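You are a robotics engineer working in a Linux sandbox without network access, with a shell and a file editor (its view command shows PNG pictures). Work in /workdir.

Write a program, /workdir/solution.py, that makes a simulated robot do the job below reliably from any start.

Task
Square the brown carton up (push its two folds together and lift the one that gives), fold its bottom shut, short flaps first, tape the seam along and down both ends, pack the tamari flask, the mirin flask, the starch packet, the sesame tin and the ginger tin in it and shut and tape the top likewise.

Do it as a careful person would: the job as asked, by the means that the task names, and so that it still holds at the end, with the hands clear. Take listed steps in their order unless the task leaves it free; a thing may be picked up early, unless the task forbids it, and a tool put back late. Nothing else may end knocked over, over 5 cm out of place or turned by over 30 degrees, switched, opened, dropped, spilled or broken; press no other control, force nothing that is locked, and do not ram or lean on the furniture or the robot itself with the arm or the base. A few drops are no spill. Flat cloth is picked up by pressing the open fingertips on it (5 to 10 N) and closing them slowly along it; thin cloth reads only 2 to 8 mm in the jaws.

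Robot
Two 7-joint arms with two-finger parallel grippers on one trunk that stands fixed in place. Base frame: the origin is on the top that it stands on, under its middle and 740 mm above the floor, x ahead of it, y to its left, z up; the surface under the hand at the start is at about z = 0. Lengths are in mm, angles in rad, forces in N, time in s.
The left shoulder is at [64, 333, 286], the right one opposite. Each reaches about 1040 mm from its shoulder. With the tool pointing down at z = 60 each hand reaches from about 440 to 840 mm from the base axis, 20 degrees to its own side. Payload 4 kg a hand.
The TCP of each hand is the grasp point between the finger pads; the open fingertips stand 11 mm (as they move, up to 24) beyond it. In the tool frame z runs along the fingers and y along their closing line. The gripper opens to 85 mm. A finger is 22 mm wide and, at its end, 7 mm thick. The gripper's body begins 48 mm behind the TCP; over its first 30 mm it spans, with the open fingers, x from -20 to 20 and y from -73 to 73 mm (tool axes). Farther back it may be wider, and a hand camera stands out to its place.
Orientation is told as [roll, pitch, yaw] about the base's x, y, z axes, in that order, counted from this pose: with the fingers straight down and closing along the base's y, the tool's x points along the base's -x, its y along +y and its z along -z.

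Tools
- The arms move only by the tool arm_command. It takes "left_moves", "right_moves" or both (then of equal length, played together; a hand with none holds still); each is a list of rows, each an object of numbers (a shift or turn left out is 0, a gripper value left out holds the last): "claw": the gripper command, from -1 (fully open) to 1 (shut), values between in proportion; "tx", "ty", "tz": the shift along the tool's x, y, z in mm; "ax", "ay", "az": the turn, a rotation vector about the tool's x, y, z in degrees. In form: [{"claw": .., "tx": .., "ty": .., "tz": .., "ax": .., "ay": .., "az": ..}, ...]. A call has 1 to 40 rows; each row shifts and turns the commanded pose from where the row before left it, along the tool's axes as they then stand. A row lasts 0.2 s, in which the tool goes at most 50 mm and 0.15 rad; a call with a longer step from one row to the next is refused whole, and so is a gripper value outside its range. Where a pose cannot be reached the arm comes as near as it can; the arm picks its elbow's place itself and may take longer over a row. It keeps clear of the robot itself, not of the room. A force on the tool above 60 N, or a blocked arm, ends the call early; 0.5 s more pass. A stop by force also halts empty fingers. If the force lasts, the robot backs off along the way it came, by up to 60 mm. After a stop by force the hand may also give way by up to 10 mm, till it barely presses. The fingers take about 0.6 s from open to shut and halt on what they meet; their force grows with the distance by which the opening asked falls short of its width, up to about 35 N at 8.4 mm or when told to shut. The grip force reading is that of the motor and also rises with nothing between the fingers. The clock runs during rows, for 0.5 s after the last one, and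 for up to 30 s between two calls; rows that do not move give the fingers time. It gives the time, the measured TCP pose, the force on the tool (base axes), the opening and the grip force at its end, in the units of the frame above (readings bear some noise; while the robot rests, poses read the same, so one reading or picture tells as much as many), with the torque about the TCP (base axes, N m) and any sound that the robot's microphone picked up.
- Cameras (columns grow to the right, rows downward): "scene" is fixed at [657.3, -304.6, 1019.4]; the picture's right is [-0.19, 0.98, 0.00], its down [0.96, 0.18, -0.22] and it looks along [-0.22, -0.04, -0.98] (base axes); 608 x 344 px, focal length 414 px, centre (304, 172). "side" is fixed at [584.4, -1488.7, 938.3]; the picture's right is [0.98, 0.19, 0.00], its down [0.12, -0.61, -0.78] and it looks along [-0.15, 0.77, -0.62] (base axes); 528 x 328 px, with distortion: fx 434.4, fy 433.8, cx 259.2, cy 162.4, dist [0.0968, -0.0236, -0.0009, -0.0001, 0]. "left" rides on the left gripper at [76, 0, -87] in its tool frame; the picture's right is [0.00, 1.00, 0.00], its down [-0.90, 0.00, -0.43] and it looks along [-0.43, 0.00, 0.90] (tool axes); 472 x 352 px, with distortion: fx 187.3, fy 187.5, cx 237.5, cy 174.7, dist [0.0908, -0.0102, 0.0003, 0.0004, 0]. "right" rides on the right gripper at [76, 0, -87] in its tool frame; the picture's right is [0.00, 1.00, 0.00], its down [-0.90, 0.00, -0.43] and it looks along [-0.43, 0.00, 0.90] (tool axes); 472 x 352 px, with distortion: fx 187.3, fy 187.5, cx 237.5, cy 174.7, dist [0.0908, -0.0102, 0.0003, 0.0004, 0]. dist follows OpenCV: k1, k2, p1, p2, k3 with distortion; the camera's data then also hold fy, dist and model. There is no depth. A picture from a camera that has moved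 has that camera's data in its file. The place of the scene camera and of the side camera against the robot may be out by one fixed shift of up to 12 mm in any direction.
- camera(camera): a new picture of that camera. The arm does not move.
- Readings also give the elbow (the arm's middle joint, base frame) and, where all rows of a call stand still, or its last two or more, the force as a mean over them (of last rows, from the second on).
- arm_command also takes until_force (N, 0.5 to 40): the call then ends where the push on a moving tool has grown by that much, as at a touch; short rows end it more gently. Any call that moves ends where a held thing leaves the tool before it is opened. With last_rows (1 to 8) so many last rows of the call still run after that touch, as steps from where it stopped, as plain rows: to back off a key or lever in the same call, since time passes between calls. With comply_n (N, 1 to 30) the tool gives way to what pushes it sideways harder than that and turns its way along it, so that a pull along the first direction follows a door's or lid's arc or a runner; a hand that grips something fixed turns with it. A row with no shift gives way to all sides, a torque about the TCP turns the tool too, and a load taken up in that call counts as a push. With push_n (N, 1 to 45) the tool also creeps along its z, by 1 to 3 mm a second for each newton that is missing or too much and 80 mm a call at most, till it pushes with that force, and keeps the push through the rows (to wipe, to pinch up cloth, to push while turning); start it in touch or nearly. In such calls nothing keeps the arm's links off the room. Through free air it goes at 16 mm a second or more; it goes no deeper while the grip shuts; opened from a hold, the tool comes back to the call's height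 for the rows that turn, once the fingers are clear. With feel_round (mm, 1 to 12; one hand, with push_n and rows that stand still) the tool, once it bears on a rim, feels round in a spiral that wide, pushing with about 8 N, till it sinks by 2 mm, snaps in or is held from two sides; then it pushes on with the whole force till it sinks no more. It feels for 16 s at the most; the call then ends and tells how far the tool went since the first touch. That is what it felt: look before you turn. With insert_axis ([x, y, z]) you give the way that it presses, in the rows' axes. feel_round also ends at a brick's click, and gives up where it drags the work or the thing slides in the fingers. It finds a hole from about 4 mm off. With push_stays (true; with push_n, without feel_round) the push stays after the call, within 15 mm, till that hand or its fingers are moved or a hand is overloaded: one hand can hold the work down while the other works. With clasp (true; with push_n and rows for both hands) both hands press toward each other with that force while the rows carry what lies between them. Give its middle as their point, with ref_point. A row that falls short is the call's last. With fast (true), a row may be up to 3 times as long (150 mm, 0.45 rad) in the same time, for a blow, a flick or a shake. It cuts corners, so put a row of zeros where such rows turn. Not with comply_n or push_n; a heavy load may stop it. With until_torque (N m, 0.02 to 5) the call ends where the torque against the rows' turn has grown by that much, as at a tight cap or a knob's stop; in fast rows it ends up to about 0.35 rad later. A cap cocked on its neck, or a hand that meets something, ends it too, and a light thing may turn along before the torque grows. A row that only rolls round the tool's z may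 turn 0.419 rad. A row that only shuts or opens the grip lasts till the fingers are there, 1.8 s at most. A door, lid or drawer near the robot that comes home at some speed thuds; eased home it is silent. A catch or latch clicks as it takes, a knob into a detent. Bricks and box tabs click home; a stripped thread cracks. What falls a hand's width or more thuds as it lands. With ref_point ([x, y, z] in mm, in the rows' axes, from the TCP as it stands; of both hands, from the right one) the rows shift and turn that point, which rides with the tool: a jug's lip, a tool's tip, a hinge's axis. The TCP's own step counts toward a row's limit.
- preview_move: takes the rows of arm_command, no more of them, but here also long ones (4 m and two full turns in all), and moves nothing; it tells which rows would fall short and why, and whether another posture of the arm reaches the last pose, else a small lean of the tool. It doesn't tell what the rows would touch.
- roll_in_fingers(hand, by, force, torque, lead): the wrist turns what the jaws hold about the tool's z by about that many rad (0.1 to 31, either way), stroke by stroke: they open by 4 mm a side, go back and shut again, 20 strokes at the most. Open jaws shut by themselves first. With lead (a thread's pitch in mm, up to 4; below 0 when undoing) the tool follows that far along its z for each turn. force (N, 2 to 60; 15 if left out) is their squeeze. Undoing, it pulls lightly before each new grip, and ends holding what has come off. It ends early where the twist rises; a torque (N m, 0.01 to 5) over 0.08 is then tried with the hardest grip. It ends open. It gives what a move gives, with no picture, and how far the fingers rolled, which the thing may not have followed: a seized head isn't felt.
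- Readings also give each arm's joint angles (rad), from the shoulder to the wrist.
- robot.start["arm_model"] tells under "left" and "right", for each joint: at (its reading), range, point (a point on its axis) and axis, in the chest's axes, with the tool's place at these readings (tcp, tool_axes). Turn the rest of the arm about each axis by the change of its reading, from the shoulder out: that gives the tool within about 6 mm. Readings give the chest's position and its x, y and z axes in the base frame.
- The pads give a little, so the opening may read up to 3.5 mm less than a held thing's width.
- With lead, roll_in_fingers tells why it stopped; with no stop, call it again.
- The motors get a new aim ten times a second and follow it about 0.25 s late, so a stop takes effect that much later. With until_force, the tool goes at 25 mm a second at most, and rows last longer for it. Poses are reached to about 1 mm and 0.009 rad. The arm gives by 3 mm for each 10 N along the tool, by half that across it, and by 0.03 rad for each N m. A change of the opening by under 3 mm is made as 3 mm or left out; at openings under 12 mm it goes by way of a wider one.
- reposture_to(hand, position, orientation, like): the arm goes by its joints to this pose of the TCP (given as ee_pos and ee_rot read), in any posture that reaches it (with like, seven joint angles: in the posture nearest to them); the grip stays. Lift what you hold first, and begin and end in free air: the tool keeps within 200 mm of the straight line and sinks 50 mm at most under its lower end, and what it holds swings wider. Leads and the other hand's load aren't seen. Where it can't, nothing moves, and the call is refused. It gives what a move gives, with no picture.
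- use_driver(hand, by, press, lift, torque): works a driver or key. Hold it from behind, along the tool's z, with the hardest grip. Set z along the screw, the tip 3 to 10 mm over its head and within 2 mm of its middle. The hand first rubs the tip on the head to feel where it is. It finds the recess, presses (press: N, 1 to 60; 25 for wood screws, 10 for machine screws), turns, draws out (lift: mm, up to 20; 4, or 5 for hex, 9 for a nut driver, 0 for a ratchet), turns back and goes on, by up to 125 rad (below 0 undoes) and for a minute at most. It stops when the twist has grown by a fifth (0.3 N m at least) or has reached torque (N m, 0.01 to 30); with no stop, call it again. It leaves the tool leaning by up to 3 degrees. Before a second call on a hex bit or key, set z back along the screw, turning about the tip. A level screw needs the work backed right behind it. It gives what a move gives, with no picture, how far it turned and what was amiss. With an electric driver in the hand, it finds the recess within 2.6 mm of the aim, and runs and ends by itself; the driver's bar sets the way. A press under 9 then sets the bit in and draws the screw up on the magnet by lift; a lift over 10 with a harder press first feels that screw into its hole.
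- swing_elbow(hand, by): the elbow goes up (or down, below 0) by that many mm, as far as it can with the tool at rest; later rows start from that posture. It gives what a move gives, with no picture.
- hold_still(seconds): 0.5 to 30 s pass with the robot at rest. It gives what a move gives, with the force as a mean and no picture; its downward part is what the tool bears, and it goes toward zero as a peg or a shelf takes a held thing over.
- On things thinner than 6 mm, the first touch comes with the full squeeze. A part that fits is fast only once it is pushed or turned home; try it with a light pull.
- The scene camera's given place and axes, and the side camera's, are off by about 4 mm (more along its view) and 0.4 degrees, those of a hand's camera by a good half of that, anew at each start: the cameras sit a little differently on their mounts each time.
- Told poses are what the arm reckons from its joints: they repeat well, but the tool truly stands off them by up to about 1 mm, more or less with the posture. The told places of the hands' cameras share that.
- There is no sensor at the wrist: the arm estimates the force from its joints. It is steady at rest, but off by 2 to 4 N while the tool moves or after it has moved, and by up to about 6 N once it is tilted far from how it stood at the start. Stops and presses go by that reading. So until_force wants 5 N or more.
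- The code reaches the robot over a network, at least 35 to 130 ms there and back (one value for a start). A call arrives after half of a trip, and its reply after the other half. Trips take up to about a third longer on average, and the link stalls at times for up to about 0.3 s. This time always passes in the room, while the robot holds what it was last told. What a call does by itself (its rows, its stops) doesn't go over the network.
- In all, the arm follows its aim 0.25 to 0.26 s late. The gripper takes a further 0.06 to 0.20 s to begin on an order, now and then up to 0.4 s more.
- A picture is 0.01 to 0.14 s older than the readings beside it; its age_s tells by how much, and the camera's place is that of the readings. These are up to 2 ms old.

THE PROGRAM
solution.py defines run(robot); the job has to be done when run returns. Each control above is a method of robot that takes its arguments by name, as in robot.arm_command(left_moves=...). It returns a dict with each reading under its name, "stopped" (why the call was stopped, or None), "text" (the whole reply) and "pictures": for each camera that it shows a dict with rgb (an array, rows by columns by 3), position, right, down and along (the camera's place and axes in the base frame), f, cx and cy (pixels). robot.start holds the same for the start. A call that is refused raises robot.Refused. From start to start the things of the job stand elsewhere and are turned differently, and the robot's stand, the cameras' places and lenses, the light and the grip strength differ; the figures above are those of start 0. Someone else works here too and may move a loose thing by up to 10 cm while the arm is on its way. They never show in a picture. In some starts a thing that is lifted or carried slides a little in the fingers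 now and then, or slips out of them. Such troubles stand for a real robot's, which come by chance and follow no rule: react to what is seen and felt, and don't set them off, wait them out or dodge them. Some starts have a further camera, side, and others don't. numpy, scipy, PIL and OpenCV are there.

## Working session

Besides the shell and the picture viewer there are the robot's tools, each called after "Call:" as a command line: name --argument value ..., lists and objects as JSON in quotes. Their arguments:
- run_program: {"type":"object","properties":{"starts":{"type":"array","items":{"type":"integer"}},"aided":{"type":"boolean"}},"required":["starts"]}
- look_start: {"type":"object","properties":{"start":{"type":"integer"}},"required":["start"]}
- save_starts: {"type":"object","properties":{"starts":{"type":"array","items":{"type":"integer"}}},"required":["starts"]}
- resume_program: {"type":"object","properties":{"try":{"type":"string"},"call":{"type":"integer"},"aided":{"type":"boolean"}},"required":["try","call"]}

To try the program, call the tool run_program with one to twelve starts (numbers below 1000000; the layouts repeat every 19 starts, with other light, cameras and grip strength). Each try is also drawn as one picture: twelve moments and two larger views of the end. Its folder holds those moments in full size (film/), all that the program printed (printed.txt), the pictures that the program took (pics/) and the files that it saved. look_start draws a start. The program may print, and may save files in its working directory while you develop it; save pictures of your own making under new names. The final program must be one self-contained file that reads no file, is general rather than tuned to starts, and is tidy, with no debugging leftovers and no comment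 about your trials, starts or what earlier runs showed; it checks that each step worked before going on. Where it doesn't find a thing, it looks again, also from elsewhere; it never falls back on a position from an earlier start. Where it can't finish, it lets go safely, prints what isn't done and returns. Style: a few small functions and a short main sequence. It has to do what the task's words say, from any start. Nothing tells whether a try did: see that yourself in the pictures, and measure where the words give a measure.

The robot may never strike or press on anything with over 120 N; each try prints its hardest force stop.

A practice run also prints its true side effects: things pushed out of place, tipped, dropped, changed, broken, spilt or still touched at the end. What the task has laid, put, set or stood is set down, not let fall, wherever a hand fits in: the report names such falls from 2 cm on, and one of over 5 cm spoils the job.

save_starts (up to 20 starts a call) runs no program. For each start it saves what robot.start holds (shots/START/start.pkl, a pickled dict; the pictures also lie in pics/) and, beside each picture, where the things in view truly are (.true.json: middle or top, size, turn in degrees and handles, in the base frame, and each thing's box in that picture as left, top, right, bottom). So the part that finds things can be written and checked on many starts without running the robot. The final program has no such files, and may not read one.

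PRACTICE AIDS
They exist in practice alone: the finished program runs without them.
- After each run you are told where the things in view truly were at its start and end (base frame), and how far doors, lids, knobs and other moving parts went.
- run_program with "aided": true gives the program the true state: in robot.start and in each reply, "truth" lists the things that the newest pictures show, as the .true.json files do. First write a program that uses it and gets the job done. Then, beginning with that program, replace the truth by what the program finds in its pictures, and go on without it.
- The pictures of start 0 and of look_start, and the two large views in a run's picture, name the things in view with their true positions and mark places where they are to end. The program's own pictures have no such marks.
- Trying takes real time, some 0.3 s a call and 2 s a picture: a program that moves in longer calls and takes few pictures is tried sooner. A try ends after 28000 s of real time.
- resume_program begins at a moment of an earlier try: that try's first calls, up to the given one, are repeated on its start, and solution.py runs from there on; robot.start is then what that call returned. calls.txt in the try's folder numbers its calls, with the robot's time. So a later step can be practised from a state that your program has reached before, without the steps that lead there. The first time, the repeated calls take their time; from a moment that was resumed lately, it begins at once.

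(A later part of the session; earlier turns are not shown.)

View /workdir/v/a.png

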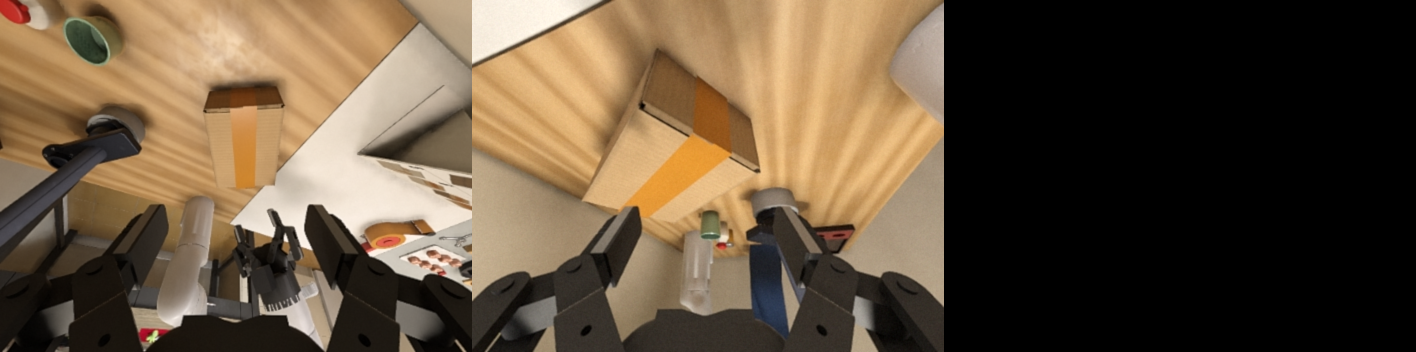

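```bash
cd /workdir; cat build.sh; wc -l src/*.py; cat src/a_base.py
```

```text
cd /workdir; cat src/a_base.py src/b_vision.py src/c_steps.py > prog.py; grep -v "NOTE" prog.py > final.py
  304 src/a_base.py
  301 src/b_vision.py
  759 src/c_steps.py
 1364 total
"""Square up a flat carton, tape its bottom, pack five goods into it and tape its top.

Lengths are in mm and angles in degrees; poses are 4 x 4 matrices in the table frame, which is
the base frame turned so that x runs along the table and y toward the wall.
"""
import re
from collections import namedtuple
from contextlib import suppress
from functools import partial

import cv2
import numpy as np
from scipy.spatial.transform import Rotation

L, R = HANDS = 'left', 'right'
X, Y, Z = np.eye(3)
inv = np.linalg.inv
NOTE = []


class Trouble(Exception):
    """A step did not go as planned."""


class Blocked(Trouble):
    """The robot refused a move."""


def check(good, complaint):
    if not good:
        raise Trouble(complaint)


# ---------------------------------------------------------------- geometry

def sin(degrees):
    return np.sin(np.radians(degrees))


def cos(degrees):
    return np.cos(np.radians(degrees))


def unit(vector):
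    return np.asarray(vector, float) / np.linalg.norm(vector)


def pose(point, axes=np.eye(3)):
    frame = np.eye(4)
    frame[:3, :3], frame[:3, 3] = axes, point
    return frame


def shift(*offset):
    return pose(np.ravel(offset))


def turn(axis, degrees):
    return pose(0, Rotation.from_rotvec(axis * np.radians(degrees)).as_matrix())


def spot(x, y, yaw, z=0):
    return shift(x, y, z) @ turn(Z, yaw)


def aim(point, z, x=None, y=None):
    """The frame at a point with this z axis and its x (or y) axis near the one given."""
    z = unit(z)
    x = np.cross(y, z) if x is None else np.asarray(x, float)
    x = unit(x - z * (x @ z))
    return pose(point, np.column_stack([x, np.cross(z, x), z]))


def at(frame, points):
    return np.asarray(points, float) @ frame[:3, :3].T + frame[:3, 3]


def raised(frame, height):
    return shift(0, 0, height) @ frame


def backed(tool, distance):
    return tool @ shift(0, 0, -distance)


def rotation_between(a, b):
    return Rotation.from_matrix(a[:3, :3].T @ b[:3, :3]).as_rotvec()


def blend(a, b, share):
    part = Rotation.from_rotvec(rotation_between(a, b) * share).as_matrix()
    return pose(a[:3, 3] + share * (b[:3, 3] - a[:3, 3]), a[:3, :3] @ part)


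def gap(a, b):
    """Distance and angle between two poses."""
    return np.linalg.norm(a[:3, 3] - b[:3, 3]), np.degrees(np.linalg.norm(rotation_between(a, b)))


def near(a, b, distance, angle):
    return np.all(np.less(gap(a, b), (distance, angle)))


# ---------------------------------------------------------------- arms and hands

BASE = turn(Z, 45)
DOWN = aim(0, -Z, x=X)
CAMERA = aim([76, 0, -87], [-.431, 0, .902], x=Y)
SHOULDER = {L: at(BASE, [60, 330, 286]), R: at(BASE, [60, -330, 286])}
UPPER_ARM, FOREARM, WRIST = 421, 314.4, 309.5
JOINT_RANGE = np.array([3.05, 2.2, 3.05, 2.53, 3.05, 2.04, 3.05])


def tip(width):
    """How far the fingertips stand beyond the TCP at this opening."""
    return 24 - 57 * (1 - np.sqrt(1 - ((width / 2 - 5) / 57) ** 2))


def lean(toward_x, toward_y, spin):
    """Fingers down with the camera at heading spin, and the wrist leaning toward +x and +y."""
    return turn(X, -toward_y) @ turn(Y, toward_x) @ turn(Z, spin) @ DOWN


def slant(heading, angle, spin=0):
    """Fingers slanting toward a heading; the camera is on that side, or spin from it."""
    return turn(Z, heading) @ turn(Y, -angle) @ turn(Z, spin) @ DOWN


def touch(frame, attitude, point, normal=Z, width=0):
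    """The tool pose whose fingertips lie against the plane through a point of the frame."""
    across = np.abs(normal @ attitude[:3, :3])
    stand_off = 10 * across[0] + (width / 2 + 6) * across[1]
    return backed(frame @ shift(point + normal * stand_off) @ attitude, tip(width))


def watch(eye, target, top, tilt):
    """The tool pose whose camera sees the target tilt degrees above the picture's middle."""
    view = aim(eye, np.subtract(target, eye), y=-np.asarray(top, float))
    return view @ turn(X, -tilt) @ inv(CAMERA)


def limbs(hand, tool, swivel=0):
    """Elbow and wrist, from the shoulder, with the elbow swivelled out of its highest place."""
    wrist = at(tool, [0, 0, -WRIST]) - SHOULDER[hand]
    span, along = np.clip(np.linalg.norm(wrist), 110, 735), unit(wrist)
    up = unit(Z - along * along[2])
    foot = (UPPER_ARM ** 2 - FOREARM ** 2 + span ** 2) / (2 * span)
    outward = up * cos(swivel) + np.cross(along, up) * sin(swivel)
    return foot * along + np.sqrt(UPPER_ARM ** 2 - foot ** 2) * outward, wrist


def posture(hand, tool, swivel=0):
    """The joint angles (rad) that put the tool there with the elbow up."""
    elbow, wrist = (point @ BASE[:3, :3] for point in limbs(hand, tool, swivel))
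    q1, q2 = np.arctan2(elbow[1], elbow[0]), np.arccos(elbow[2] / UPPER_ARM)
    if elbow[:2] @ wrist[:2] < 0:
        q1, q2 = q1 - np.copysign(np.pi, q1), -q2
    upper = Rotation.from_euler('ZY', [q1, q2]).as_matrix()
    forearm = unit(wrist - elbow) @ upper
    q3, q4 = np.arctan2(forearm[1], forearm[0]), np.arccos(forearm[2])
    lower = upper @ Rotation.from_euler('ZY', [q3, q4]).as_matrix()
    rest = lower.T @ (inv(BASE) @ tool @ turn(Z, 180))[:3, :3]
    q5, q6, q7 = Rotation.from_matrix(rest).as_euler('ZYZ')
    side = 1 if hand == L else -1
    return np.array([-side * q1, q2, side * q3, q4, side * q5, q6, side * q7])


def reaches(hand, *tools):
    """Whether the arm takes all these poses with some play left in its joints."""
    return all(np.linalg.norm(limbs(hand, tool)[1]) < 725
               and np.all(np.abs(posture(hand, tool)) < JOINT_RANGE - .06) for tool in tools)


def hand_balls(tool, width):
    """Centres and radii of balls that fill the hand."""
    end = tip(width)
    finger = [(x, width / 2 + 3.5, end - z, 4.5) for x in (-6, 6) for z in (4, 12, 20)]
    finger += [(x, width / 2 + 8, end - 32, 8) for x in (-6, 6)]
    finger += [(0, width / 2 + 12, end - 48, 14), (0, width / 5 + 40, -58, 16),
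               (0, width / 8 + 46, -74, 17), (55, 25, -175, 20)]
    body = [(0, 0, -68, 21), (76, 0, -97, 24), (50, 0, -115, 14), (-52, 0, -118, 24)]
    body += [(0, 0, -z, 42) for z in range(100, 320, 35)]
    balls = np.vstack([finger, np.multiply(finger, [1, -1, 1, 1]), body])
    return at(tool, balls[:, :3]), balls[:, 3]


def clearance(hand, tool, width, blocks):
    """The hand's distance from its own arm and from blocks, each a frame on the table and a size."""
    centres, radii = hand_balls(tool, width)
    elbow = limbs(hand, tool)[0]
    arm = SHOULDER[hand] + np.vstack([np.linspace(-250 * Z, 0, 6), np.linspace(0, .8 * elbow, 8)])
    distances = [np.linalg.norm(centres[:, None] - arm, axis=2).min(axis=1) - 65]
    for frame, size in blocks:
        half = np.divide(size, 2)
        outside = np.abs(at(inv(frame), centres) - half * Z) - half
        distances.append(np.linalg.norm(np.maximum(outside, 0), axis=1))
    return (np.array(distances) - radii).min()


class Bot:
    """The robot, steered by poses in the table frame."""

    def __init__(self, robot):
        self.robot, self.state = robot, robot.start
        self.goal = {hand: self.tool(hand) for hand in HANDS}
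        self.mounts = {hand: mount_error(View(robot.start['pictures'][hand]), self.tool(hand),
                                         self.width(hand)) for hand in HANDS}
        self.carrying = self.box = None
        self.places, self.homes = {}, {}  # where things were last seen, and where tools belong

    def tool(self, hand):
        axes = Rotation.from_euler('xyz', self.state[hand + '_ee_rot']).as_matrix()
        return BASE @ pose(self.state[hand + '_ee_pos'], axes) @ turn(Y, 180)

    def force(self, hand):
        return BASE[:3, :3] @ self.state[hand + '_force']

    def width(self, hand):
        return self.state[hand + '_gripper_width']

    def call(self, control, **arguments):
        """Use a control, and tell what stopped it short, if anything."""
        try:
            self.state = getattr(self.robot, control)(**arguments)
        except self.robot.Refused as refusal:
            raise Blocked(f'a move was refused: {refusal}')
        stop = self.state['stopped'] or ('out of reach' in self.state['text'] and 'out of reach')
        if stop or 'push_n' in arguments:
            self.goal.update({hand: self.tool(hand) for hand in HANDS
                              if self.state['stopped'] or hand + '_moves' in arguments})
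        return stop

    def move(self, left=None, right=None, jaws=None, step=45, swing=8, wait=0, **options):
        """Play a pose or a list of poses on each hand; jaws holds new openings by hand."""
        paths = {hand: list(np.reshape(path, (-1, 4, 4)))
                 for hand, path in zip(HANDS, (left, right)) if path is not None}
        tracks = {hand: [self.goal[hand]] for hand in paths}
        for stations in zip(*paths.values()):
            legs = [(track, track[-1], end) for track, end in zip(tracks.values(), stations)]
            count = max(int(max(np.divide(gap(a, b), (step, swing))) + .999) for _, a, b in legs)
            for track, a, b in legs:
                track += [blend(a, b, share) for share in np.linspace(0, 1, max(count, 1) + 1)[1:]]
        for track in tracks.values():
            track += [track[-1]] * wait
        for first in range(0, len(track) - 1, 40):
            parts = {hand: track[first:first + 41] for hand, track in tracks.items()}
            self.goal.update({hand: part[-1] for hand, part in parts.items()})
            moves = {hand + '_moves': rows(part, (jaws or {}).get(hand)) for hand, part in parts.items()}
            stop = self.call('arm_command', **moves, **options)
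            parted = re.search(r'row (\d+) \((\w+) hand\): the held thing left', stop or '')
            if parted and not (self.carrying and parted[2] == R):  # a hand that only pressed came free
                rest = {hand: track[first + int(parted[1]):] for hand, track in tracks.items()}
                return self.move(**rest, jaws=jaws, step=step, **options)
            if stop and 'until_force' in options:
                return
            check(not stop, stop)

    def go(self, hand, path, width=None, **options):
        self.move(**{hand: path}, jaws={hand: width}, **options)

    def feel(self, hand, tool, step=5):
        """Go toward a pose, and stop at a touch."""
        self.go(hand, tool, step=step, until_force=9)

    def grip(self, hand, width):
        self.go(hand, self.goal[hand], width)

    def grip_both(self, left, right):
        self.move(self.goal[L], self.goal[R], {L: left, R: right}, wait=3)

    def travel(self, hand, tool, swivel=0):
        """Go through free air by the joints, into the elbow-up posture."""
        def reposture(goal):
            target = inv(BASE) @ goal @ turn(Y, 180)
            stop = self.call('reposture_to', hand=hand, position=target[:3, 3].tolist(),
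                             orientation=Rotation.from_matrix(target[:3, :3]).as_euler('xyz').tolist(),
                             like=posture(hand, goal, swivel).tolist())
            check(not stop, stop)
            self.goal[hand] = goal

        halfway = raised(blend(self.goal[hand], tool, .5), 50)
        for goal in (tool, halfway, tool, tool) * 3:  # the robot does not always find a way at once
            if near(self.goal[hand], tool, .1, .1):
                return
            with suppress(Blocked):
                reposture(goal)
        check(near(self.goal[hand], tool, .1, .1), f'the {hand} arm finds no way')

    def look(self, camera):
        picture = self.robot.camera(camera=camera)['pictures'][camera]
        hands = [(self.tool(hand), self.width(hand)) for hand in HANDS]
        return View(picture, hands, self.mounts[camera])


def rows(track, width):
    """The arm_command rows that lead along a list of poses."""
    result = []
    for a, b in zip(track, track[1:]):
        step = *(inv(a) @ b)[:3, 3], *np.degrees(rotation_between(a, b))
        result.append(dict(zip(('tx', 'ty', 'tz', 'ax', 'ay', 'az'), map(float, step))))
    if width is not None:
        result[0]['claw'] = float(np.clip(1 - 2 * width / 85, -1, 1))
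    return result
```

```bash
cd /workdir; cat src/b_vision.py
```

```text
# ---------------------------------------------------------------- seeing

def tones(rgb):
    """Lightness and two colour differences; exposure and colour cast only add constants to them."""
    mix = np.float32([[.15, 1, 0], [.3, -1, -1], [.05, 0, 1]])
    return np.log(np.asarray(rgb, np.float32) + 15) @ mix


def blur(image, sigma):
    return cv2.GaussianBlur(image, (0, 0), sigma)


class View:
    """A picture, read at points of the room."""

    def __init__(self, picture, hands=(), mount=0):
        self.picture, self.layers = picture, {}
        axes = np.column_stack([picture[axis] for axis in ('right', 'down', 'along')])
        self.frame = BASE @ pose(picture['position'], axes) @ shift(mount)
        self.eye = self.frame[:3, 3]
        self.tones = tones(picture['rgb'])
        self.free = np.ones(self.tones.shape[:2], np.float32)
        for tool, width in hands:
            self.mask(*hand_balls(tool, width))
        slopes = blur(np.log(picture['rgb'].astype(np.float32) + 15), .7)
        gx, gy = (cv2.Sobel(slopes, -1, *order, scale=1 / 8) for order in ((1, 0), (0, 1)))
        strength = np.sqrt((gx * gx + gy * gy).sum(axis=2) + 1e-9)
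        doubled = np.dstack([(gx * gx - gy * gy).sum(axis=2), (2 * gx * gy).sum(axis=2)])
        self.edges = doubled * (self.free / strength / (blur(strength, 3) + .02))[..., None]

    def mask(self, centres, radii):
        """Blank out what these balls hide."""
        depths = at(inv(self.frame), centres)[:, 2]
        for pixel, radius, depth in zip(self.pixels(centres, pose(0)), radii, depths):
            if depth > radius + 30:
                cv2.circle(self.free, pixel.astype(int).tolist(), int((radius + 5) * self.picture['f'] / depth), 0, -1)

    def pixels(self, points, frames):
        """Columns and rows of points, for each of the frames that they may belong to."""
        picture, to_camera = self.picture, (inv(self.frame) @ frames).astype(np.float32)
        flat = np.reshape(points, (-1, 3)).astype(np.float32)
        x, y, z = np.moveaxis(to_camera[..., :3, :3] @ flat.T + to_camera[..., :3, 3:], -2, 0)
        x, y = x / np.maximum(z, 1), y / np.maximum(z, 1)
        k1, k2 = np.float32(picture.get('dist', (0, 0))[:2])
        square = np.minimum(x * x + y * y, 4)
        scale = picture['f'] * (1 + k1 * square + k2 * square ** 2)
        pixels = np.stack([x * scale + picture['cx'], y * scale + picture['cy']], axis=-1)
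        return pixels.reshape(*np.shape(frames)[:-2], *np.shape(points)[:-1], 2).astype(np.float32)

    def read(self, layer, pixels, sigma=.5):
        """A layer's values at pixels, blurred by about sigma pixels; zero outside the picture."""
        key = layer, round(2 * np.log2(max(sigma, .5)))
        if key not in self.layers:
            self.layers[key] = blur(getattr(self, layer), 2 ** (key[1] / 2))
        table = pixels.reshape(-1, pixels.shape[-2], 2)
        values = [cv2.remap(self.layers[key], table[first:first + 30000], None, cv2.INTER_LINEAR)
                  for first in range(0, len(table), 30000)]
        return np.concatenate(values).reshape(*pixels.shape[:-1], -1)

    def spread(self, frames, length):
        """How many pixels a length takes up at the frames' place."""
        return length * self.picture['f'] / np.linalg.norm(frames[:, :3, 3].mean(axis=0) - self.eye)

    def edge_fit(self, lines, frames, slack):
        """For each frame and each short line, how clearly an edge runs along it."""
        start, end = (self.pixels(lines[..., index, :], frames) for index in (0, 1))
        dx, dy = np.moveaxis(end - start, -1, 0)
        seen = self.read('edges', (start + end) / 2, self.spread(frames, slack))
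        along = seen[..., 0] * (dy * dy - dx * dx) - seen[..., 1] * 2 * dx * dy
        return np.tanh(along / (dx * dx + dy * dy + .05))

    def colour_fit(self, look, frames, slack):
        """For each frame, the correlation of the tones seen at a look's spots with its own."""
        def covariance(a, b):
            sums = [np.einsum('fs,fsc->fc', weights, values) for values in (a, b)]
            return np.einsum('fs,fsc,fsc->f', weights, a, b) - (sums[0] * sums[1]).sum(axis=1) / total

        pixels = self.pixels(look.spots, frames)
        seen = self.read('tones', pixels, self.spread(frames, slack))
        own = np.broadcast_to(look.tones, seen.shape)
        weights = self.read('free', pixels)[..., 0] * look.weights
        total = weights.sum(axis=1) + 1e-6
        contrast = covariance(own, own)
        scale = np.sqrt(np.maximum((covariance(seen, seen) + .1 * contrast) * contrast, 1e-3))
        return covariance(seen, own) / scale * np.minimum(1, 1.25 * total / look.weights.sum())


def around(reach, step, swing, notch):
    """A grid of slides and turns in the x-y plane."""
    slides, turns = (size * np.arange(-round(span / size), round(span / size) + 1) for span, size in ((reach, step), (swing, notch)))
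    frames = np.tile([turn(Z, angle) for angle in turns], (len(slides), len(slides), 1, 1, 1))
    frames[..., 0, 3], frames[..., 1, 3] = slides[:, None, None], slides[:, None]
    return frames.reshape(-1, 4, 4)


def best_frame(rate, middle, reach, step, swing, notch):
    """The best rated frame near a given one, and its rating; the leaders of each round go on to a finer one."""
    frames = middle @ around(reach, step, swing, notch)
    while True:
        ratings = rate(frames, step / 3)
        leaders = np.argsort(-ratings)[:len(frames) // 80 + 4]
        if step < .5:
            return frames[leaders[0]], ratings[leaders[0]]
        step, notch = step * .55, notch * .55
        frames = (frames[leaders, None] @ around(step, step, notch, notch)).reshape(-1, 4, 4)


def trace(corners, spacing):
    """Short lines, as pairs of points, spread along a chain of corners."""
    corners, lines = np.asarray(corners, float), []
    for a, b in zip(corners, corners[1:]):
        count = max(1, round(np.linalg.norm(b - a) / spacing))
        lines += [a + (b - a) * (index + .5) / count + np.outer([-1, 1], unit(b - a)) for index in range(count)]
    return np.array(lines)


def mount_error(view, tool, width):
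    """How far a hand's camera sits from its told place, judged by the edges of the finger pads."""
    inner = trace([(11, 0, 0), (-11, 0, 0), (-11, 0, -37)], 4)
    side = trace([(11, 2, 0), (11, 7, 0), (11, 7, -37), (11, 2, -37), (11, 2, 0)], 3)
    pad = np.vstack([inner, side]) + [0, width / 2, tip(width)]
    lines, offset = np.vstack([pad, pad * [1, -1, 1]]), 0
    for step, count in ((1, 11), (.4, 3), (.15, 3)):
        offsets = offset + step * (np.argwhere(np.ones([2 * count + 1] * 3)) - count)
        frames = tool @ np.array([shift(offset) for offset in offsets])
        ratings = view.edge_fit(lines, frames, step / 2).mean(axis=1)
        offset = offsets[ratings.argmax()]
    NOTE.append(ratings.max())
    return -offset @ CAMERA[:3, :3] * (ratings.max() > .55)


def oblong(x0, x1, y0, y1):
    return [(x0, y0), (x1, y0), (x1, y1), (x0, y1)]


def disc(x, y, radius):
    return [(x + radius * cos(angle), y + radius * sin(angle)) for angle in range(0, 360, 15)]


Look = namedtuple('Look', 'lines spots tones weights cell trust least')
GREY, LABEL, KRAFT = (170, 170, 170), (205, 205, 195), (150, 115, 75)
RED, TAPE = (175, 50, 50), (185, 120, 55)


def painted(cell, trust, least, *faces):
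    """How a thing looks from above: faces (outline, height, colour) painted in turn over the table.

    It is sampled once a cell, trust tells how much its colours count beside its edges, and least
    is the lowest rating that counts as a find.
    """
    spots, colours, weights, lines = [], [], [], []
    for x, y in around(12 * cell, cell, 0, 1)[:, :2, 3]:
        depths = [cv2.pointPolygonTest(np.float32(outline), (x, y), True) for outline, _, _ in faces]
        layers = [(0, GREY, .25)] + [(*face[1:], 1) for face, depth in zip(faces, depths) if depth > 0]
        if max(depths) > -1.5 * cell:
            height, colour, weight = layers[-1]
            spots, colours, weights = spots + [(x, y, height)], colours + [colour], weights + [weight]
    for outline, height, _ in faces:
        spacing = min(cell, cv2.arcLength(np.float32(outline), True) / 22)
        lines.append(trace([(*corner, height) for corner in (*outline, outline[0])], spacing))
    return Look(np.vstack(lines), np.array(spots), tones(colours), np.float32(weights), cell, trust, least)


def flask(body, cap):
    neck = [(23, -13), (39, -7.5), (39, 7.5), (23, 13)]
    return painted(6.7, 1.2, 1.03, (neck, 22, body), (oblong(-54, 23.5, -16, 16), 28, body),
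                   (oblong(-44.5, 16, -11, 11), 33, LABEL), (oblong(39.5, 54, -10, 10), 22, cap))


def tin(radius, height, body):
    return painted(6, 1.2, 1.03, (disc(0, 0, radius), height, body), (oblong(-17, 17, -10, 10), height, LABEL))


LOOKS = {'tamari flask': flask((40, 30, 30), RED),
         'mirin flask': flask((180, 140, 45), LABEL),
         'starch packet': painted(8, .25, .71, (oblong(-37, 37, -21, 21), 36, (180, 140, 90))),
         'sesame tin': tin(22.5, 38, (55, 125, 90)),
         'ginger tin': tin(21.5, 40, (210, 115, 60)),
         'carton': painted(20, .5, .56, (oblong(-167, -33, -117, 117), 7, KRAFT),
                           (oblong(-27, 167, -120, 120), 13, KRAFT), (oblong(-170, 170, -48, 48), 12, KRAFT)),
         'tape gun': painted(14, .8, .85, (oblong(-150, -22, -28, -8), 42, RED),
                             (disc(36.5, 9.5, 54), 55, TAPE), (disc(36.5, 9.5, 38), 55, RED),
                             (disc(142, -50.5, 11.5), 55, (45, 45, 45))),
         'overturned gun': painted(14, .8, .85, (oblong(-150, -40, 8, 28), 38, RED),
                                   (disc(36.5, -9.5, 54), 54, TAPE), (disc(36.5, -9.5, 38), 54, RED),
                                   ([(-41, -20), (64, -21), (148, 52), (-41, 35)], 58, (220, 220, 220)))}


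def likeness(views, look, frames, slack):
    return np.mean([view.edge_fit(look.lines, frames, slack).mean(axis=1)
                    + view.colour_fit(look, frames, slack) * look.trust for view in views], axis=0)


def locate(views, name, middle, reach, swing=180, doubt=0):
    """The frame of a thing that lies within this reach and swing of the middle, or None."""
    look = LOOKS[name]
    step = min(1.4 * look.cell, 20)
    frame, rating = best_frame(partial(likeness, views, look), middle, reach, step, swing, 20)
    NOTE.append(rating - look.least)
    return frame if rating > look.least - doubt else None


def slide_in_jaws(view, name, tool, grasp):
    """How far a held good has slid along the tool's x; a long way takes clear evidence."""
    slides = np.arange(-72, 73, 3)
    frames = np.array([tool @ shift(slide, 0, 0) @ inv(grasp) for slide in slides])
    ratings = likeness([view], LOOKS[name], frames, 1)
    NOTE.append((ratings[np.abs(slides) > 6].max() - ratings[np.abs(slides) <= 6].max(), slides[ratings.argmax()], ratings.max()))
    return slides[np.argmax(ratings - .2 * (np.abs(slides) > 6))]


def locate_held_gun(view, expected):
    """The frame of the tape gun, which can slide and turn along the jaws that hold it, or None."""
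    def rate(frames, slack):
        return view.edge_fit(choices, frames, slack).mean(axis=2).max(axis=1)

    hub = shift(36.5, 0, 55) @ turn(X, 90)
    rings = [[(*corner, z) for corner in disc(36.5, 9.5, radius)] for radius, z in ((54, 55), (38, 55), (14, 59))]
    lines = np.vstack([trace(ring, 15) for ring in rings] + [trace([(-22, -25, 42), (-22, -11, 42)], 2)])
    choices = np.array([at(inv(hub), lines + aside * Y) for aside in np.linspace(-5, 5, 11)])
    frame, rating = best_frame(rate, expected @ hub, 24, 3, 15, 3)
    NOTE.append(rating)
    return frame @ inv(hub) if rating > .4 else None


# The standing carton's frame lies under its middle, x along the seam. Flap angles count inward
# from upright and are listed for the sides +x, -x, +y and -y; bare is a flap's length without tape.

Box = namedtuple('Box', 'frame top flaps bare', defaults=[72])


def panel(top, side, angle=None, length=72):
    """The corners of a flap at an angle, or without one of the wall under it."""
    distance, half, fold = (102, 70, top - 6) if side < 2 else (72, 100, top - 2)
    hinge = turn(Z, (0, 180, 90, -90)[side]) @ shift(distance, 0, fold)
    if angle is None:
        return at(hinge, [(2, y * (half + 2), z) for y, z in ((-1, 0), (-1, -fold), (1, -fold), (1, 0))])
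    return at(hinge @ turn(Y, -angle), [(0, y * (half - 2), z) for y, z in ((-1, 0), (-1, length), (1, length), (1, 0))])


def in_sight(points, eye, panels):
    """Which points no panel hides from the eye."""
    free = np.ones(points.shape[:-1], bool)
    for a, b, _, d in panels:
        axes = inv(np.column_stack([b - a, d - a, unit(np.cross(b - a, d - a))]))
        source, ends = axes @ (eye - a), (points - a) @ axes.T
        hits = source + (ends - source) * source[2] / (source[2] - ends[..., 2:] + 1e-9)
        free &= (ends[..., 2] * np.sign(source[2]) > -3) | (np.abs(hits[..., :2] - .5).max(axis=-1) > .5)
    return free


def locate_box(views, expected):
    """The standing carton with the angles of its upper flaps, or None."""
    def sighted(outlines, others):
        """The lines of some alternative outlines, and per view which of them can be seen."""
        lines = np.array([trace(outline, 15) for outline in outlines])
        shown = [in_sight(lines.mean(axis=2), at(inv(frame), view.eye), others)
                 & (view.read('free', view.pixels(lines.mean(axis=2), frame))[..., 0] > .5) for view in views]
        return lines, shown

    def support(lines, shown, frames, slack):
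        return sum((view.edge_fit(lines, frames, slack) * seen).sum(axis=-1) for view, seen in zip(views, shown))

    def flap_choices(side, changes):
        others = walls + [panel(top, other, flaps[other]) for other in range(4) if other != side]
        return sighted([panel(top, side, flaps[side] + change, expected.bare) for change in changes], others)

    def rate(frames, slack):
        total = sum(support(*part, frames, slack).max(axis=1) for part in parts)
        return total / (sum(np.mean(shown, axis=1).sum() for _, shown in parts) + 20)

    frame, top, flaps = expected.frame, expected.top, list(expected.flaps)
    walls = [panel(top, side) for side in range(4)]
    for reach, step, swing, play in ((110, 11, 28, [0]), (12, 4, 6, range(-9, 10, 3)), (4, 2, 2, range(-4, 5, 2))):
        panels = walls + [panel(top, side, flaps[side]) for side in range(4)]
        parts = [sighted([wall], panels) for wall in walls] + [flap_choices(side, play) for side in range(4)]
        frame, rating = best_frame(rate, frame, reach, step, swing, step / 2)
        for side in (2, 3) if min(flaps[2:]) > 45 else (2, 3, 0, 1):
            changes = np.arange(-90, 91, 2) - flaps[side]
            fits = support(*flap_choices(side, changes), frame[None], step / 3)[0]
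            flaps[side] += changes[np.argmax(fits - np.abs(changes) / 15)]
    NOTE.append(rating)
    return expected._replace(frame=frame, flaps=tuple(flaps)) if rating > .35 else None


def is_taped(views, box):
    """Whether a strip that is redder than the card beside it covers the seam and both ends."""
    def redness(view, point):
        reds = view.read('tones', view.pixels(point + np.outer([-10, 10, -46, 46], Y), frame), 1)[:, 1]
        return reds[:2].min() - reds[2:].mean()

    def covered(points, normal):
        """Whether tape shows at all of the points but one, which glare may hide."""
        facing = [view for view in views if (at(inv(frame), view.eye) - points[0]) @ normal > 0]
        NOTE.append(sorted(max(redness(view, point) for view in facing) for point in points)[1])
        return sum(all(redness(view, point) < .035 for view in facing) for point in points) <= 1

    frame, top = box.frame, box.top
    ends = [covered([(104 * side, 0, top - drop) for drop in (18, 25, 32, 39)], side * X) for side in (1, -1)]
    return covered([(x, 0, top) for x in range(-90, 71, 20)], Z) and all(ends)
```

```bash
cd /workdir; sed -n 1,400p src/c_steps.py
```

```text
# ---------------------------------------------------------------- finding things, and trying again

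LYING, STANDING = spot(222, 190, 72), spot(230, 225, 105)
WORK, LANDING = spot(250, 145, 120), spot(265, 160, 85)
CARTON_AREA, GUN_AREA, GOODS_AREA = shift(800, -50, 0), shift(1030, 0, 0), shift(560, -20, 0)
LOOKOUT = {L: watch([130, 340, 430], [235, 150, 90], -Z, 10),
           R: watch([430, 60, 430], [235, 150, 90], -Z, 10)}
REST = shift(-30, 270, 400) @ lean(0, 0, 90)


def toward_shoulder(tool):
    """The pose, drawn in toward the right shoulder as far as the arm's reach asks."""
    wrist = limbs(R, tool)[1]
    return shift(-unit(wrist) * max(0, np.linalg.norm(wrist) - 715)) @ tool


def survey(bot, *names):
    """Look the table over from above until the places of these things are known."""
    usual = {'carton': CARTON_AREA, 'tape gun': GUN_AREA}.get(names[0], GOODS_AREA)
    first, second = ((-110, -80), (50, 10)), ((-120, 60), (20, -130))
    rounds = [(usual, first, 250, 0), (usual, second, 340, 0)]
    rounds += [(area, first, 340, 0) for area in (GOODS_AREA, CARTON_AREA) if area is not usual]
    rounds += [(usual, first + second, 340, .15)]
    bot.grip(R, 85)
    for area, stations, reach, doubt in rounds:
        views = []
        for x, y in stations:
            tool = watch([x, y, 470], [x / 2, y / 2 + 10, 0], Y, 12)
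            bot.travel(R, toward_shoulder(area @ tool))
            views.append(bot.look(R))
        for name in names:
            frame = None if name in bot.places else locate(views, name, area, reach, 180, doubt)
            if frame is not None:
                bot.places[name] = frame
        missing = [name for name in names if name not in bot.places]
        if not missing:
            return
    raise Trouble('cannot find the ' + ', the '.join(missing))


def close_in(bot, name, hover):
    """Bring the right hand to hover(frame) until its camera finds the thing where it is expected."""
    for doubt in (0, 0, .05, .1, .1):
        if name not in bot.places:
            survey(bot, name)
        expected = bot.places.pop(name)
        bot.travel(R, hover(expected))
        seen = locate([bot.look(R)], name, expected, 110, 40, doubt)
        if seen is not None:
            bot.places[name] = seen
            if gap(seen, expected)[0] < 15:
                if not near(hover(seen), hover(expected), 40, 15):
                    bot.travel(R, hover(seen))
                return seen
    raise Trouble(f'cannot make out the {name} from close by')


def find_carton(bot, finder, hands=(R, L)):
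    """What a finder makes of the carton between the arms; the hands given go to their lookouts."""
    for rise in (0, 70):
        for hand in hands:
            bot.grip(hand, 85)
            bot.travel(hand, raised(LOOKOUT[hand], rise))
        found = finder([bot.look(hand) for hand in HANDS])
        if found is not None:
            return found
    raise Trouble('cannot make out the carton')


def find_box(bot, hands=(R, L), **expected):
    """Look at the standing carton, expecting these changes."""
    bot.box = find_carton(bot, lambda views: locate_box(views, bot.box._replace(**expected)), hands)
    return bot.box


def back_off(bot, hands=HANDS):
    """Set down what is still carried, let go, and draw the hands up out of the way."""
    with suppress(Trouble):
        if bot.width(R) > 15:
            stow_gun(bot)
    with suppress(Trouble):
        if bot.carrying and bot.width(R) > 2:
            bot.feel(R, raised(bot.goal[R], 20 - bot.goal[R][2, 3]))
    bot.carrying = None
    for hand in hands:
        tool = bot.goal[hand] = bot.tool(hand)
        if tool[2, 3] < 300:
            bot.grip(hand, min(85, bot.width(hand) + 12))
            clear = raised(backed(tool, 25), 90)
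            homeward = 70 * unit(SHOULDER[hand] + 400 * Z - clear[:3, 3])
            with suppress(Trouble):
                bot.go(hand, [backed(tool, 25), clear, shift(homeward) @ clear], step=25)


def retry(step, bot, *arguments, hands=HANDS):
    """Run a step; after trouble back its hands off, look at the standing carton and repeat it."""
    for _ in range(3):
        try:
            return step(bot, *arguments)
        except Trouble as trouble:
            print(f'Trying again: {trouble}.')
            back_off(bot, hands)
            if hands == HANDS and bot.box:
                find_box(bot)
    return step(bot, *arguments)


# ---------------------------------------------------------------- squaring up
# The flat carton's frame lies under its middle, y pointing from the bottom flaps to the top flaps.

FLAT, AJAR, SPRUNG = 2, 39, 49  # corner angles at first, and once squared: lying, and hanging free
UPSIDE_DOWN, UPRIGHT = 169, 100  # heights of the standing carton's upper folds


def pinch(hinge, along=0, slope=0):
    """The tool pose that pinches a flap; the hinge's y axis runs out along the flap."""
    return hinge @ shift(along, 55, 0) @ turn(Z, slope) @ aim(0, -Y, x=X)


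def lying_flap(flat, corner, angle):
    """Hinge of the upper long bottom flap when the carton lies, opened to a corner angle."""
    return flat @ shift(140 * cos(corner) - 70, -48, 6 + 140 * sin(corner)) @ turn(X, 180 - angle)


def standing_flap(frame, side, corner, angle):
    """Hinge of a long bottom flap when the carton stands on its top flaps, opened to a corner angle."""
    middle = side * (70 * np.array([cos(corner), sin(corner), 0]) + 2 * Y) + UPSIDE_DOWN * Z
    return frame @ shift(middle) @ turn(Z, 90 - 90 * side) @ turn(X, 90 - angle)


def close_on_flap(bot, hand):
    bot.grip(hand, 0)
    check(2 < bot.width(hand) < 6, 'the flap is not between the fingers')


def raise_flap(bot):
    """Hold the flat carton down with one finger and bend a bottom flap up with the other."""
    def straddle(flat, roll, width, press, y=-25):
        """The hand rolled about its holding fingertip, which stands at y on the carton."""
        def tool(x, roll):
            hand = aim([0, -width / 2, tip(width)], -Z, x=X)
            return flat @ shift(x, y, 13 - press) @ turn(X, -roll) @ hand

        reached = (x for x in (60, 35, 10) if reaches(R, raised(tool(x, -5), 60), tool(x, 55)))
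        return tool(next(reached, -10), roll)

    def hover(flat):
        return toward_shoulder(raised(straddle(flat, -5, 85, 0, -45), 150))

    bot.grip(R, 85)
    flat = close_in(bot, 'carton', hover)
    bot.go(R, straddle(flat, -5, 85, -15, -45))
    bot.go(R, [straddle(flat, -5, 85, -3, y) for y in (-45, -25)], step=5)
    bot.go(R, straddle(flat, -5, 85, 5), step=5)
    bot.grip(R, 77)
    bot.go(R, [straddle(flat, roll, 80, 8) for roll in (0, 5, 10)])
    bot.grip(R, 62)
    bot.go(R, [straddle(flat, roll, 65, 8, -32) for roll in range(14, 57, 6)])
    check(bot.state['right_grip_force'] > 3, 'the flap slid off the finger')
    bot.go(R, straddle(flat, 55, 85, -3), 85, wait=3)
    bot.places['carton'] = flat @ shift(0, 22, 0)
    bot.go(R, [backed(bot.goal[R], 30), hover(bot.places['carton'])])
    return close_in(bot, 'carton', hover)


def take_carton(bot, flat, corner):
    """Pinch the raised flap and lift the carton; gives the hand's pose against the flap's hinge."""
    def approach(angle, along, slope):
        grasp = pinch(lying_flap(flat, corner, angle), along, slope)
        return backed(grasp, 45), grasp

    def suits(tools):
        return reaches(R, *tools) and min(clearance(R, tool, 40, [BACK_OF_TABLE]) for tool in tools) > 20

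    choices = [(angle, along, slope) for angle in (30, 40, 50, 62)
               for slope in (0, 15, 28) for along in (0, -40, -75) if slope - along < 100]
    choice = next((choice for choice in choices if suits(approach(*choice))), None)
    check(choice, 'the carton lies out of reach')
    before, grasp = approach(*choice)
    bot.grip(R, min(85, 144 * sin(choice[0] - 26) + 17 + corner / 2))
    bot.travel(R, toward_shoulder(raised(before, 70)))
    bot.go(R, before)
    bot.go(R, grasp, step=15)
    close_on_flap(bot, R)
    bot.carrying = 'carton'
    bot.places.pop('carton', None)
    lying, grasp = lying_flap(flat, corner, choice[0]), pinch(np.eye(4), *choice[1:])
    hanging = aim([*lying[:2, 3], 255], np.cross(lying[:3, 0], Z), y=Z)
    lift = [pose(blend(lying, hanging, rise)[:3, 3], blend(lying, hanging, share)[:3, :3])
            for rise, share in ((.15, .05), (.6, .4), (1, 1))]
    bot.go(R, [toward_shoulder(frame @ grasp) for frame in lift])
    return grasp


def carry_carton(bot, grasp, stations, hinge):
    """Carry the hanging carton through these places, and lower it until its flap's hinge is in place."""
    for x, y, yaw in stations:
        bot.travel(R, spot(x, y, yaw, 255) @ turn(X, 90) @ grasp)
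    bot.travel(R, raised(hinge @ grasp, max(60, 160 - hinge[2, 3])))
    bot.go(R, hinge @ grasp, step=12)
    check(bot.width(R) > 2, 'the carton slipped out of the fingers')


def fetch_carton(bot):
    """Bring the flat carton over the goods and lay it where both hands reach its folds."""
    grasp = take_carton(bot, raise_flap(bot), FLAT)
    hinges = [lying_flap(LYING, FLAT, angle) for angle in (55, 45, 35)]
    hinge = next((hinge for hinge in hinges if reaches(R, hinge @ grasp)), hinges[-1])
    carry_carton(bot, grasp, [(680, -120, -10), (520, 20, 10), (330, 180, 50)], hinge)
    bot.carrying = None
    bot.grip(R, 55)
    bot.go(R, [backed(bot.goal[R], 40), raised(backed(bot.goal[R], 60), 100)], step=20)


def push_folds(bot):
    """Push the two folds together and lift the far one until the carton is square; gives its frame."""
    def hands(corner, squeeze, up=0):
        near_fold = [squeeze - 170, 0, 2.5 + 11 * sin(corner / 3) + up]
        far_fold = [30 + 140 * cos(corner) + 4 * sin(corner) - squeeze, 0, 144 * sin(corner) + up]
        return (touch(flat, lean(-corner / 3, 0, 180), near_fold, -X),
                touch(flat, lean(-corner / 5, 0, 180), far_fold, X))

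    def follow(*stations, **options):
        bot.move(*zip(*[hands(*station) for station in stations]), **options)

    flat = find_carton(bot, lambda views: locate(views, 'carton', LYING, 110, 30, .2))
    bot.grip_both(0, 0)
    for hand, tool in zip(HANDS, hands(FLAT, -10, 130)):
        bot.travel(hand, tool)
    follow((FLAT, -10, 25))
    follow((FLAT, -10), (FLAT, 6), (8, 10), (8, 18), step=4, wait=2)
    follow((15, 15), (25, 8), (35, 4), *[(corner, 2) for corner in range(50, 91, 10)], step=8, wait=2)
    follow((75, 2), (60, 1), (45, 0), (AJAR, -3), (AJAR, -15), step=12)
    follow((AJAR, -15, 130))
    bot.travel(L, REST)
    return flat


def stand_carton(bot):
    """Square the carton up, and stand it on its top flaps with the right hand holding a bottom flap."""
    grasp = take_carton(bot, push_folds(bot), AJAR)
    hinge = standing_flap(STANDING, -1, SPRUNG, 28)
    carry_carton(bot, grasp, [(280, 200, 0)], hinge)
    bot.grip(R, 13)
    bot.go(R, pinch(hinge), step=10, swing=4)
    close_on_flap(bot, R)


def set_corners(bot):
    """Overbend the corners by the two long flaps, so that they spring back to square."""
    def hands(stations):
        return ([pinch(standing_flap(frame, 1, corner, 3), -70) for frame, corner in stations],
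                [pinch(standing_flap(frame, -1, corner, 28)) for frame, corner in stations])

    grasp = pinch(standing_flap(STANDING, 1, SPRUNG, 0), -70)
    bot.grip(L, 70)
    bot.travel(L, raised(grasp, 60))
    bot.go(L, grasp, step=15)
    close_on_flap(bot, L)
    bot.move(*hands([(STANDING, corner) for corner in np.linspace(SPRUNG, 135, 13)]), step=10, wait=10)
    bot.move(*hands([(STANDING, corner) for corner in np.linspace(135, 90, 8)]), step=10)
    bot.move(*hands([(raised(blend(STANDING, WORK, share), 4 * sin(180 * share)), 90)
                     for share in np.linspace(0, 1, 6)]), step=10)
    bot.carrying = None
    bot.grip_both(20, 20)
    bot.move(backed(bot.goal[L], 70), backed(bot.goal[R], 70), step=20)


def square_up(bot):
    bot.go(L, pose([240, 220, 380], bot.goal[L][:3, :3]))
    bot.travel(L, REST)
    retry(fetch_carton, bot, hands=[R])
    retry(stand_carton, bot)
    set_corners(bot)
    bot.box = Box(WORK, UPSIDE_DOWN, (0, 0, 0, -26))
    find_box(bot)


# ---------------------------------------------------------------- folding the flaps

HOLDING = slant(302, 26, 180)  # the left hand's attitude on the shut flaps


def shove(bot, goal):
    """Slide the open carton over the table by its short flaps."""
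    def hands(frame, z):
        return [touch(frame, lean(0, 0, 180 + 90 * side), [102 * side, 0, box.top + z]) for side in (1, -1)]

    box = bot.box
    if near(box.frame, goal, 15, 6):
        return
    bot.grip_both(40, 40)
    for hand, tool in zip((R, L), hands(box.frame, 100)[::-1]):
        bot.travel(hand, tool)
    bot.move(*hands(box.frame, 30), step=20)
    bot.grip_both(0, 0)
    path = [hands(blend(box.frame, goal, share), 32) for share in np.linspace(0, 1, 8)]
    bot.move(*zip(*path), step=12, wait=2)
    bot.move(*hands(goal, 30), {L: 25, R: 25}, wait=2)
    bot.move(*hands(goal, 100))
    check(near(find_box(bot, frame=goal).frame, goal, 15, 6), 'the carton did not slide into place')


def fold_short_flaps(bot):
    """Overbend both short flaps at once, so that they stay nearly shut and the carton in place."""
    def stroke(side, toward_x, toward_y):
        return [touch(box.frame, lean(toward_x * share, toward_y * share, 90 - 90 * side),
                      [side * (102 - inward), 0, box.top + z], 0 * Z)
                for inward, z, share in ((-28, 91, 0), (-28, 48, 0), (10, 46, .3), (35, 28, .7),
                                         (50, 1, 1), (52, -37, 1), (50, 1, 1), (50, 101, 1))]

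    box = bot.box
    left, right = stroke(1, 25, 0), stroke(-1, -7, -4)
    bot.grip_both(0, 0)
    bot.travel(R, right[0])
    bot.travel(L, left[0], swivel=15)
    bot.move(left[1:5], right[1:5], step=12, wait=2)
    bot.move(left[5], right[5], step=8, wait=10)
    bot.move(left[6:], right[6:], step=20)
    check(min(find_box(bot, flaps=(70, 70, *box.flaps[2:])).flaps[:2]) > 45, 'a short flap did not fold')


def on_flap(box, side, attitude, x, angle, radius, off=0):
    """Fingertips against the outside of a long flap, at a radius from its fold."""
    normal = np.array([0, side * cos(angle), sin(angle)])
    point = np.array([x, side * (72 - radius * sin(angle)), box.top - 2 + radius * cos(angle)])
    return touch(box.frame, attitude, point + (2 + off) * normal, normal)


def on_seam(box, x, y, z, width=85):
    return touch(box.frame, HOLDING, [x, y, box.top + z], width=width)


def hold_seam(bot):
    for z in (1, -5):
        bot.go(L, on_seam(bot.box, -55, 0, z, 65), 65, step=8, wait=2)


def fold_long_flaps(bot):
    """Fold the long flaps over the short ones, and leave the left hand holding both down."""
    def on_short_flaps(z):
        return touch(box.frame, slant(90, 15), [0, -36, box.top + z], width=85)

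    box = bot.box
    left, right = partial(on_flap, box, 1, HOLDING, -20), partial(on_flap, box, -1, slant(38, 33), 35)
    first, second = box.flaps[2:]
    bot.grip_both(0, 85)
    bot.travel(L, left(first, 105, 4))
    bot.go(L, left(first, 64, 12), step=20)
    if first < 30:
        bot.travel(R, on_short_flaps(100))
        bot.go(R, [on_short_flaps(23), on_short_flaps(-30)], step=20)
    sweep = [left(angle, 63 - angle / 4) for angle in np.linspace(first, 90, 16)]
    bot.go(L, [*sweep, left(90, 40, -4)], step=6, wait=2)
    if first < 30:
        bot.go(R, [on_short_flaps(18), on_short_flaps(100)], 85, step=20)
    bot.go(R, right(second, 105, 14), 0)
    sweep = [right(angle, 52 - angle / 20) for angle in np.linspace(second, 90, 12)]
    bot.go(R, [right(second, 55, 12), *sweep, right(90, 47, -4)], step=12, wait=2)
    hold_seam(bot)
    bot.go(R, right(90, 27, 110))


def press_long_flaps(bot):
    """Hold down long flaps that are already more than half shut."""
    bot.travel(L, on_seam(bot.box, -20, 72, 110))
    bot.go(L, on_seam(bot.box, -35, 0, 70))
    bot.go(L, on_seam(bot.box, -35, 0, 5), step=8)
    hold_seam(bot)


# ---------------------------------------------------------------- taping
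# The gun's frame lies under its middle, x from the handle to the roller, z along the roll's axle.

ROLLER = np.array([142, -50.5, 29])
GUN_GRASP = shift(-55, -17, 25.5) @ turn(Y, -39) @ DOWN
GUN_AT_HAND = spot(950, -25, 90)
GUN_AIRBORNE = spot(800, -20, 90, 171) @ GUN_GRASP
TAIL = 46  # how far the tape runs down each end


def at_hand(gun):
    return reaches(R, gun @ GUN_GRASP, backed(gun @ GUN_GRASP, 60))


def right_gun(bot):
    """Let an overturned gun swing from the end of its handle, and lay it down on its plate."""
    def on_nose(nose, angle, slope=0):
        """The hand at the end of the handle when the gun leans on its nose at an angle."""
        point = -275 * cos(angle), 0, 27 + 275 * sin(angle)
        return nose @ shift(point) @ turn(Y, -slope) @ turn(Z, spin) @ DOWN

    def hover(frame):
        return toward_shoulder(watch(at(frame, [-40, 0, 300]), frame[:3, 3], Y, 15))

    nose = close_in(bot, 'overturned gun', hover) @ shift(145, 17, 0)
    spin = 0 if reaches(R, nose @ shift(-275, 0, 100) @ DOWN) else 180
    del bot.places['overturned gun']
    bot.travel(R, raised(on_nose(nose, 0), 110))
```

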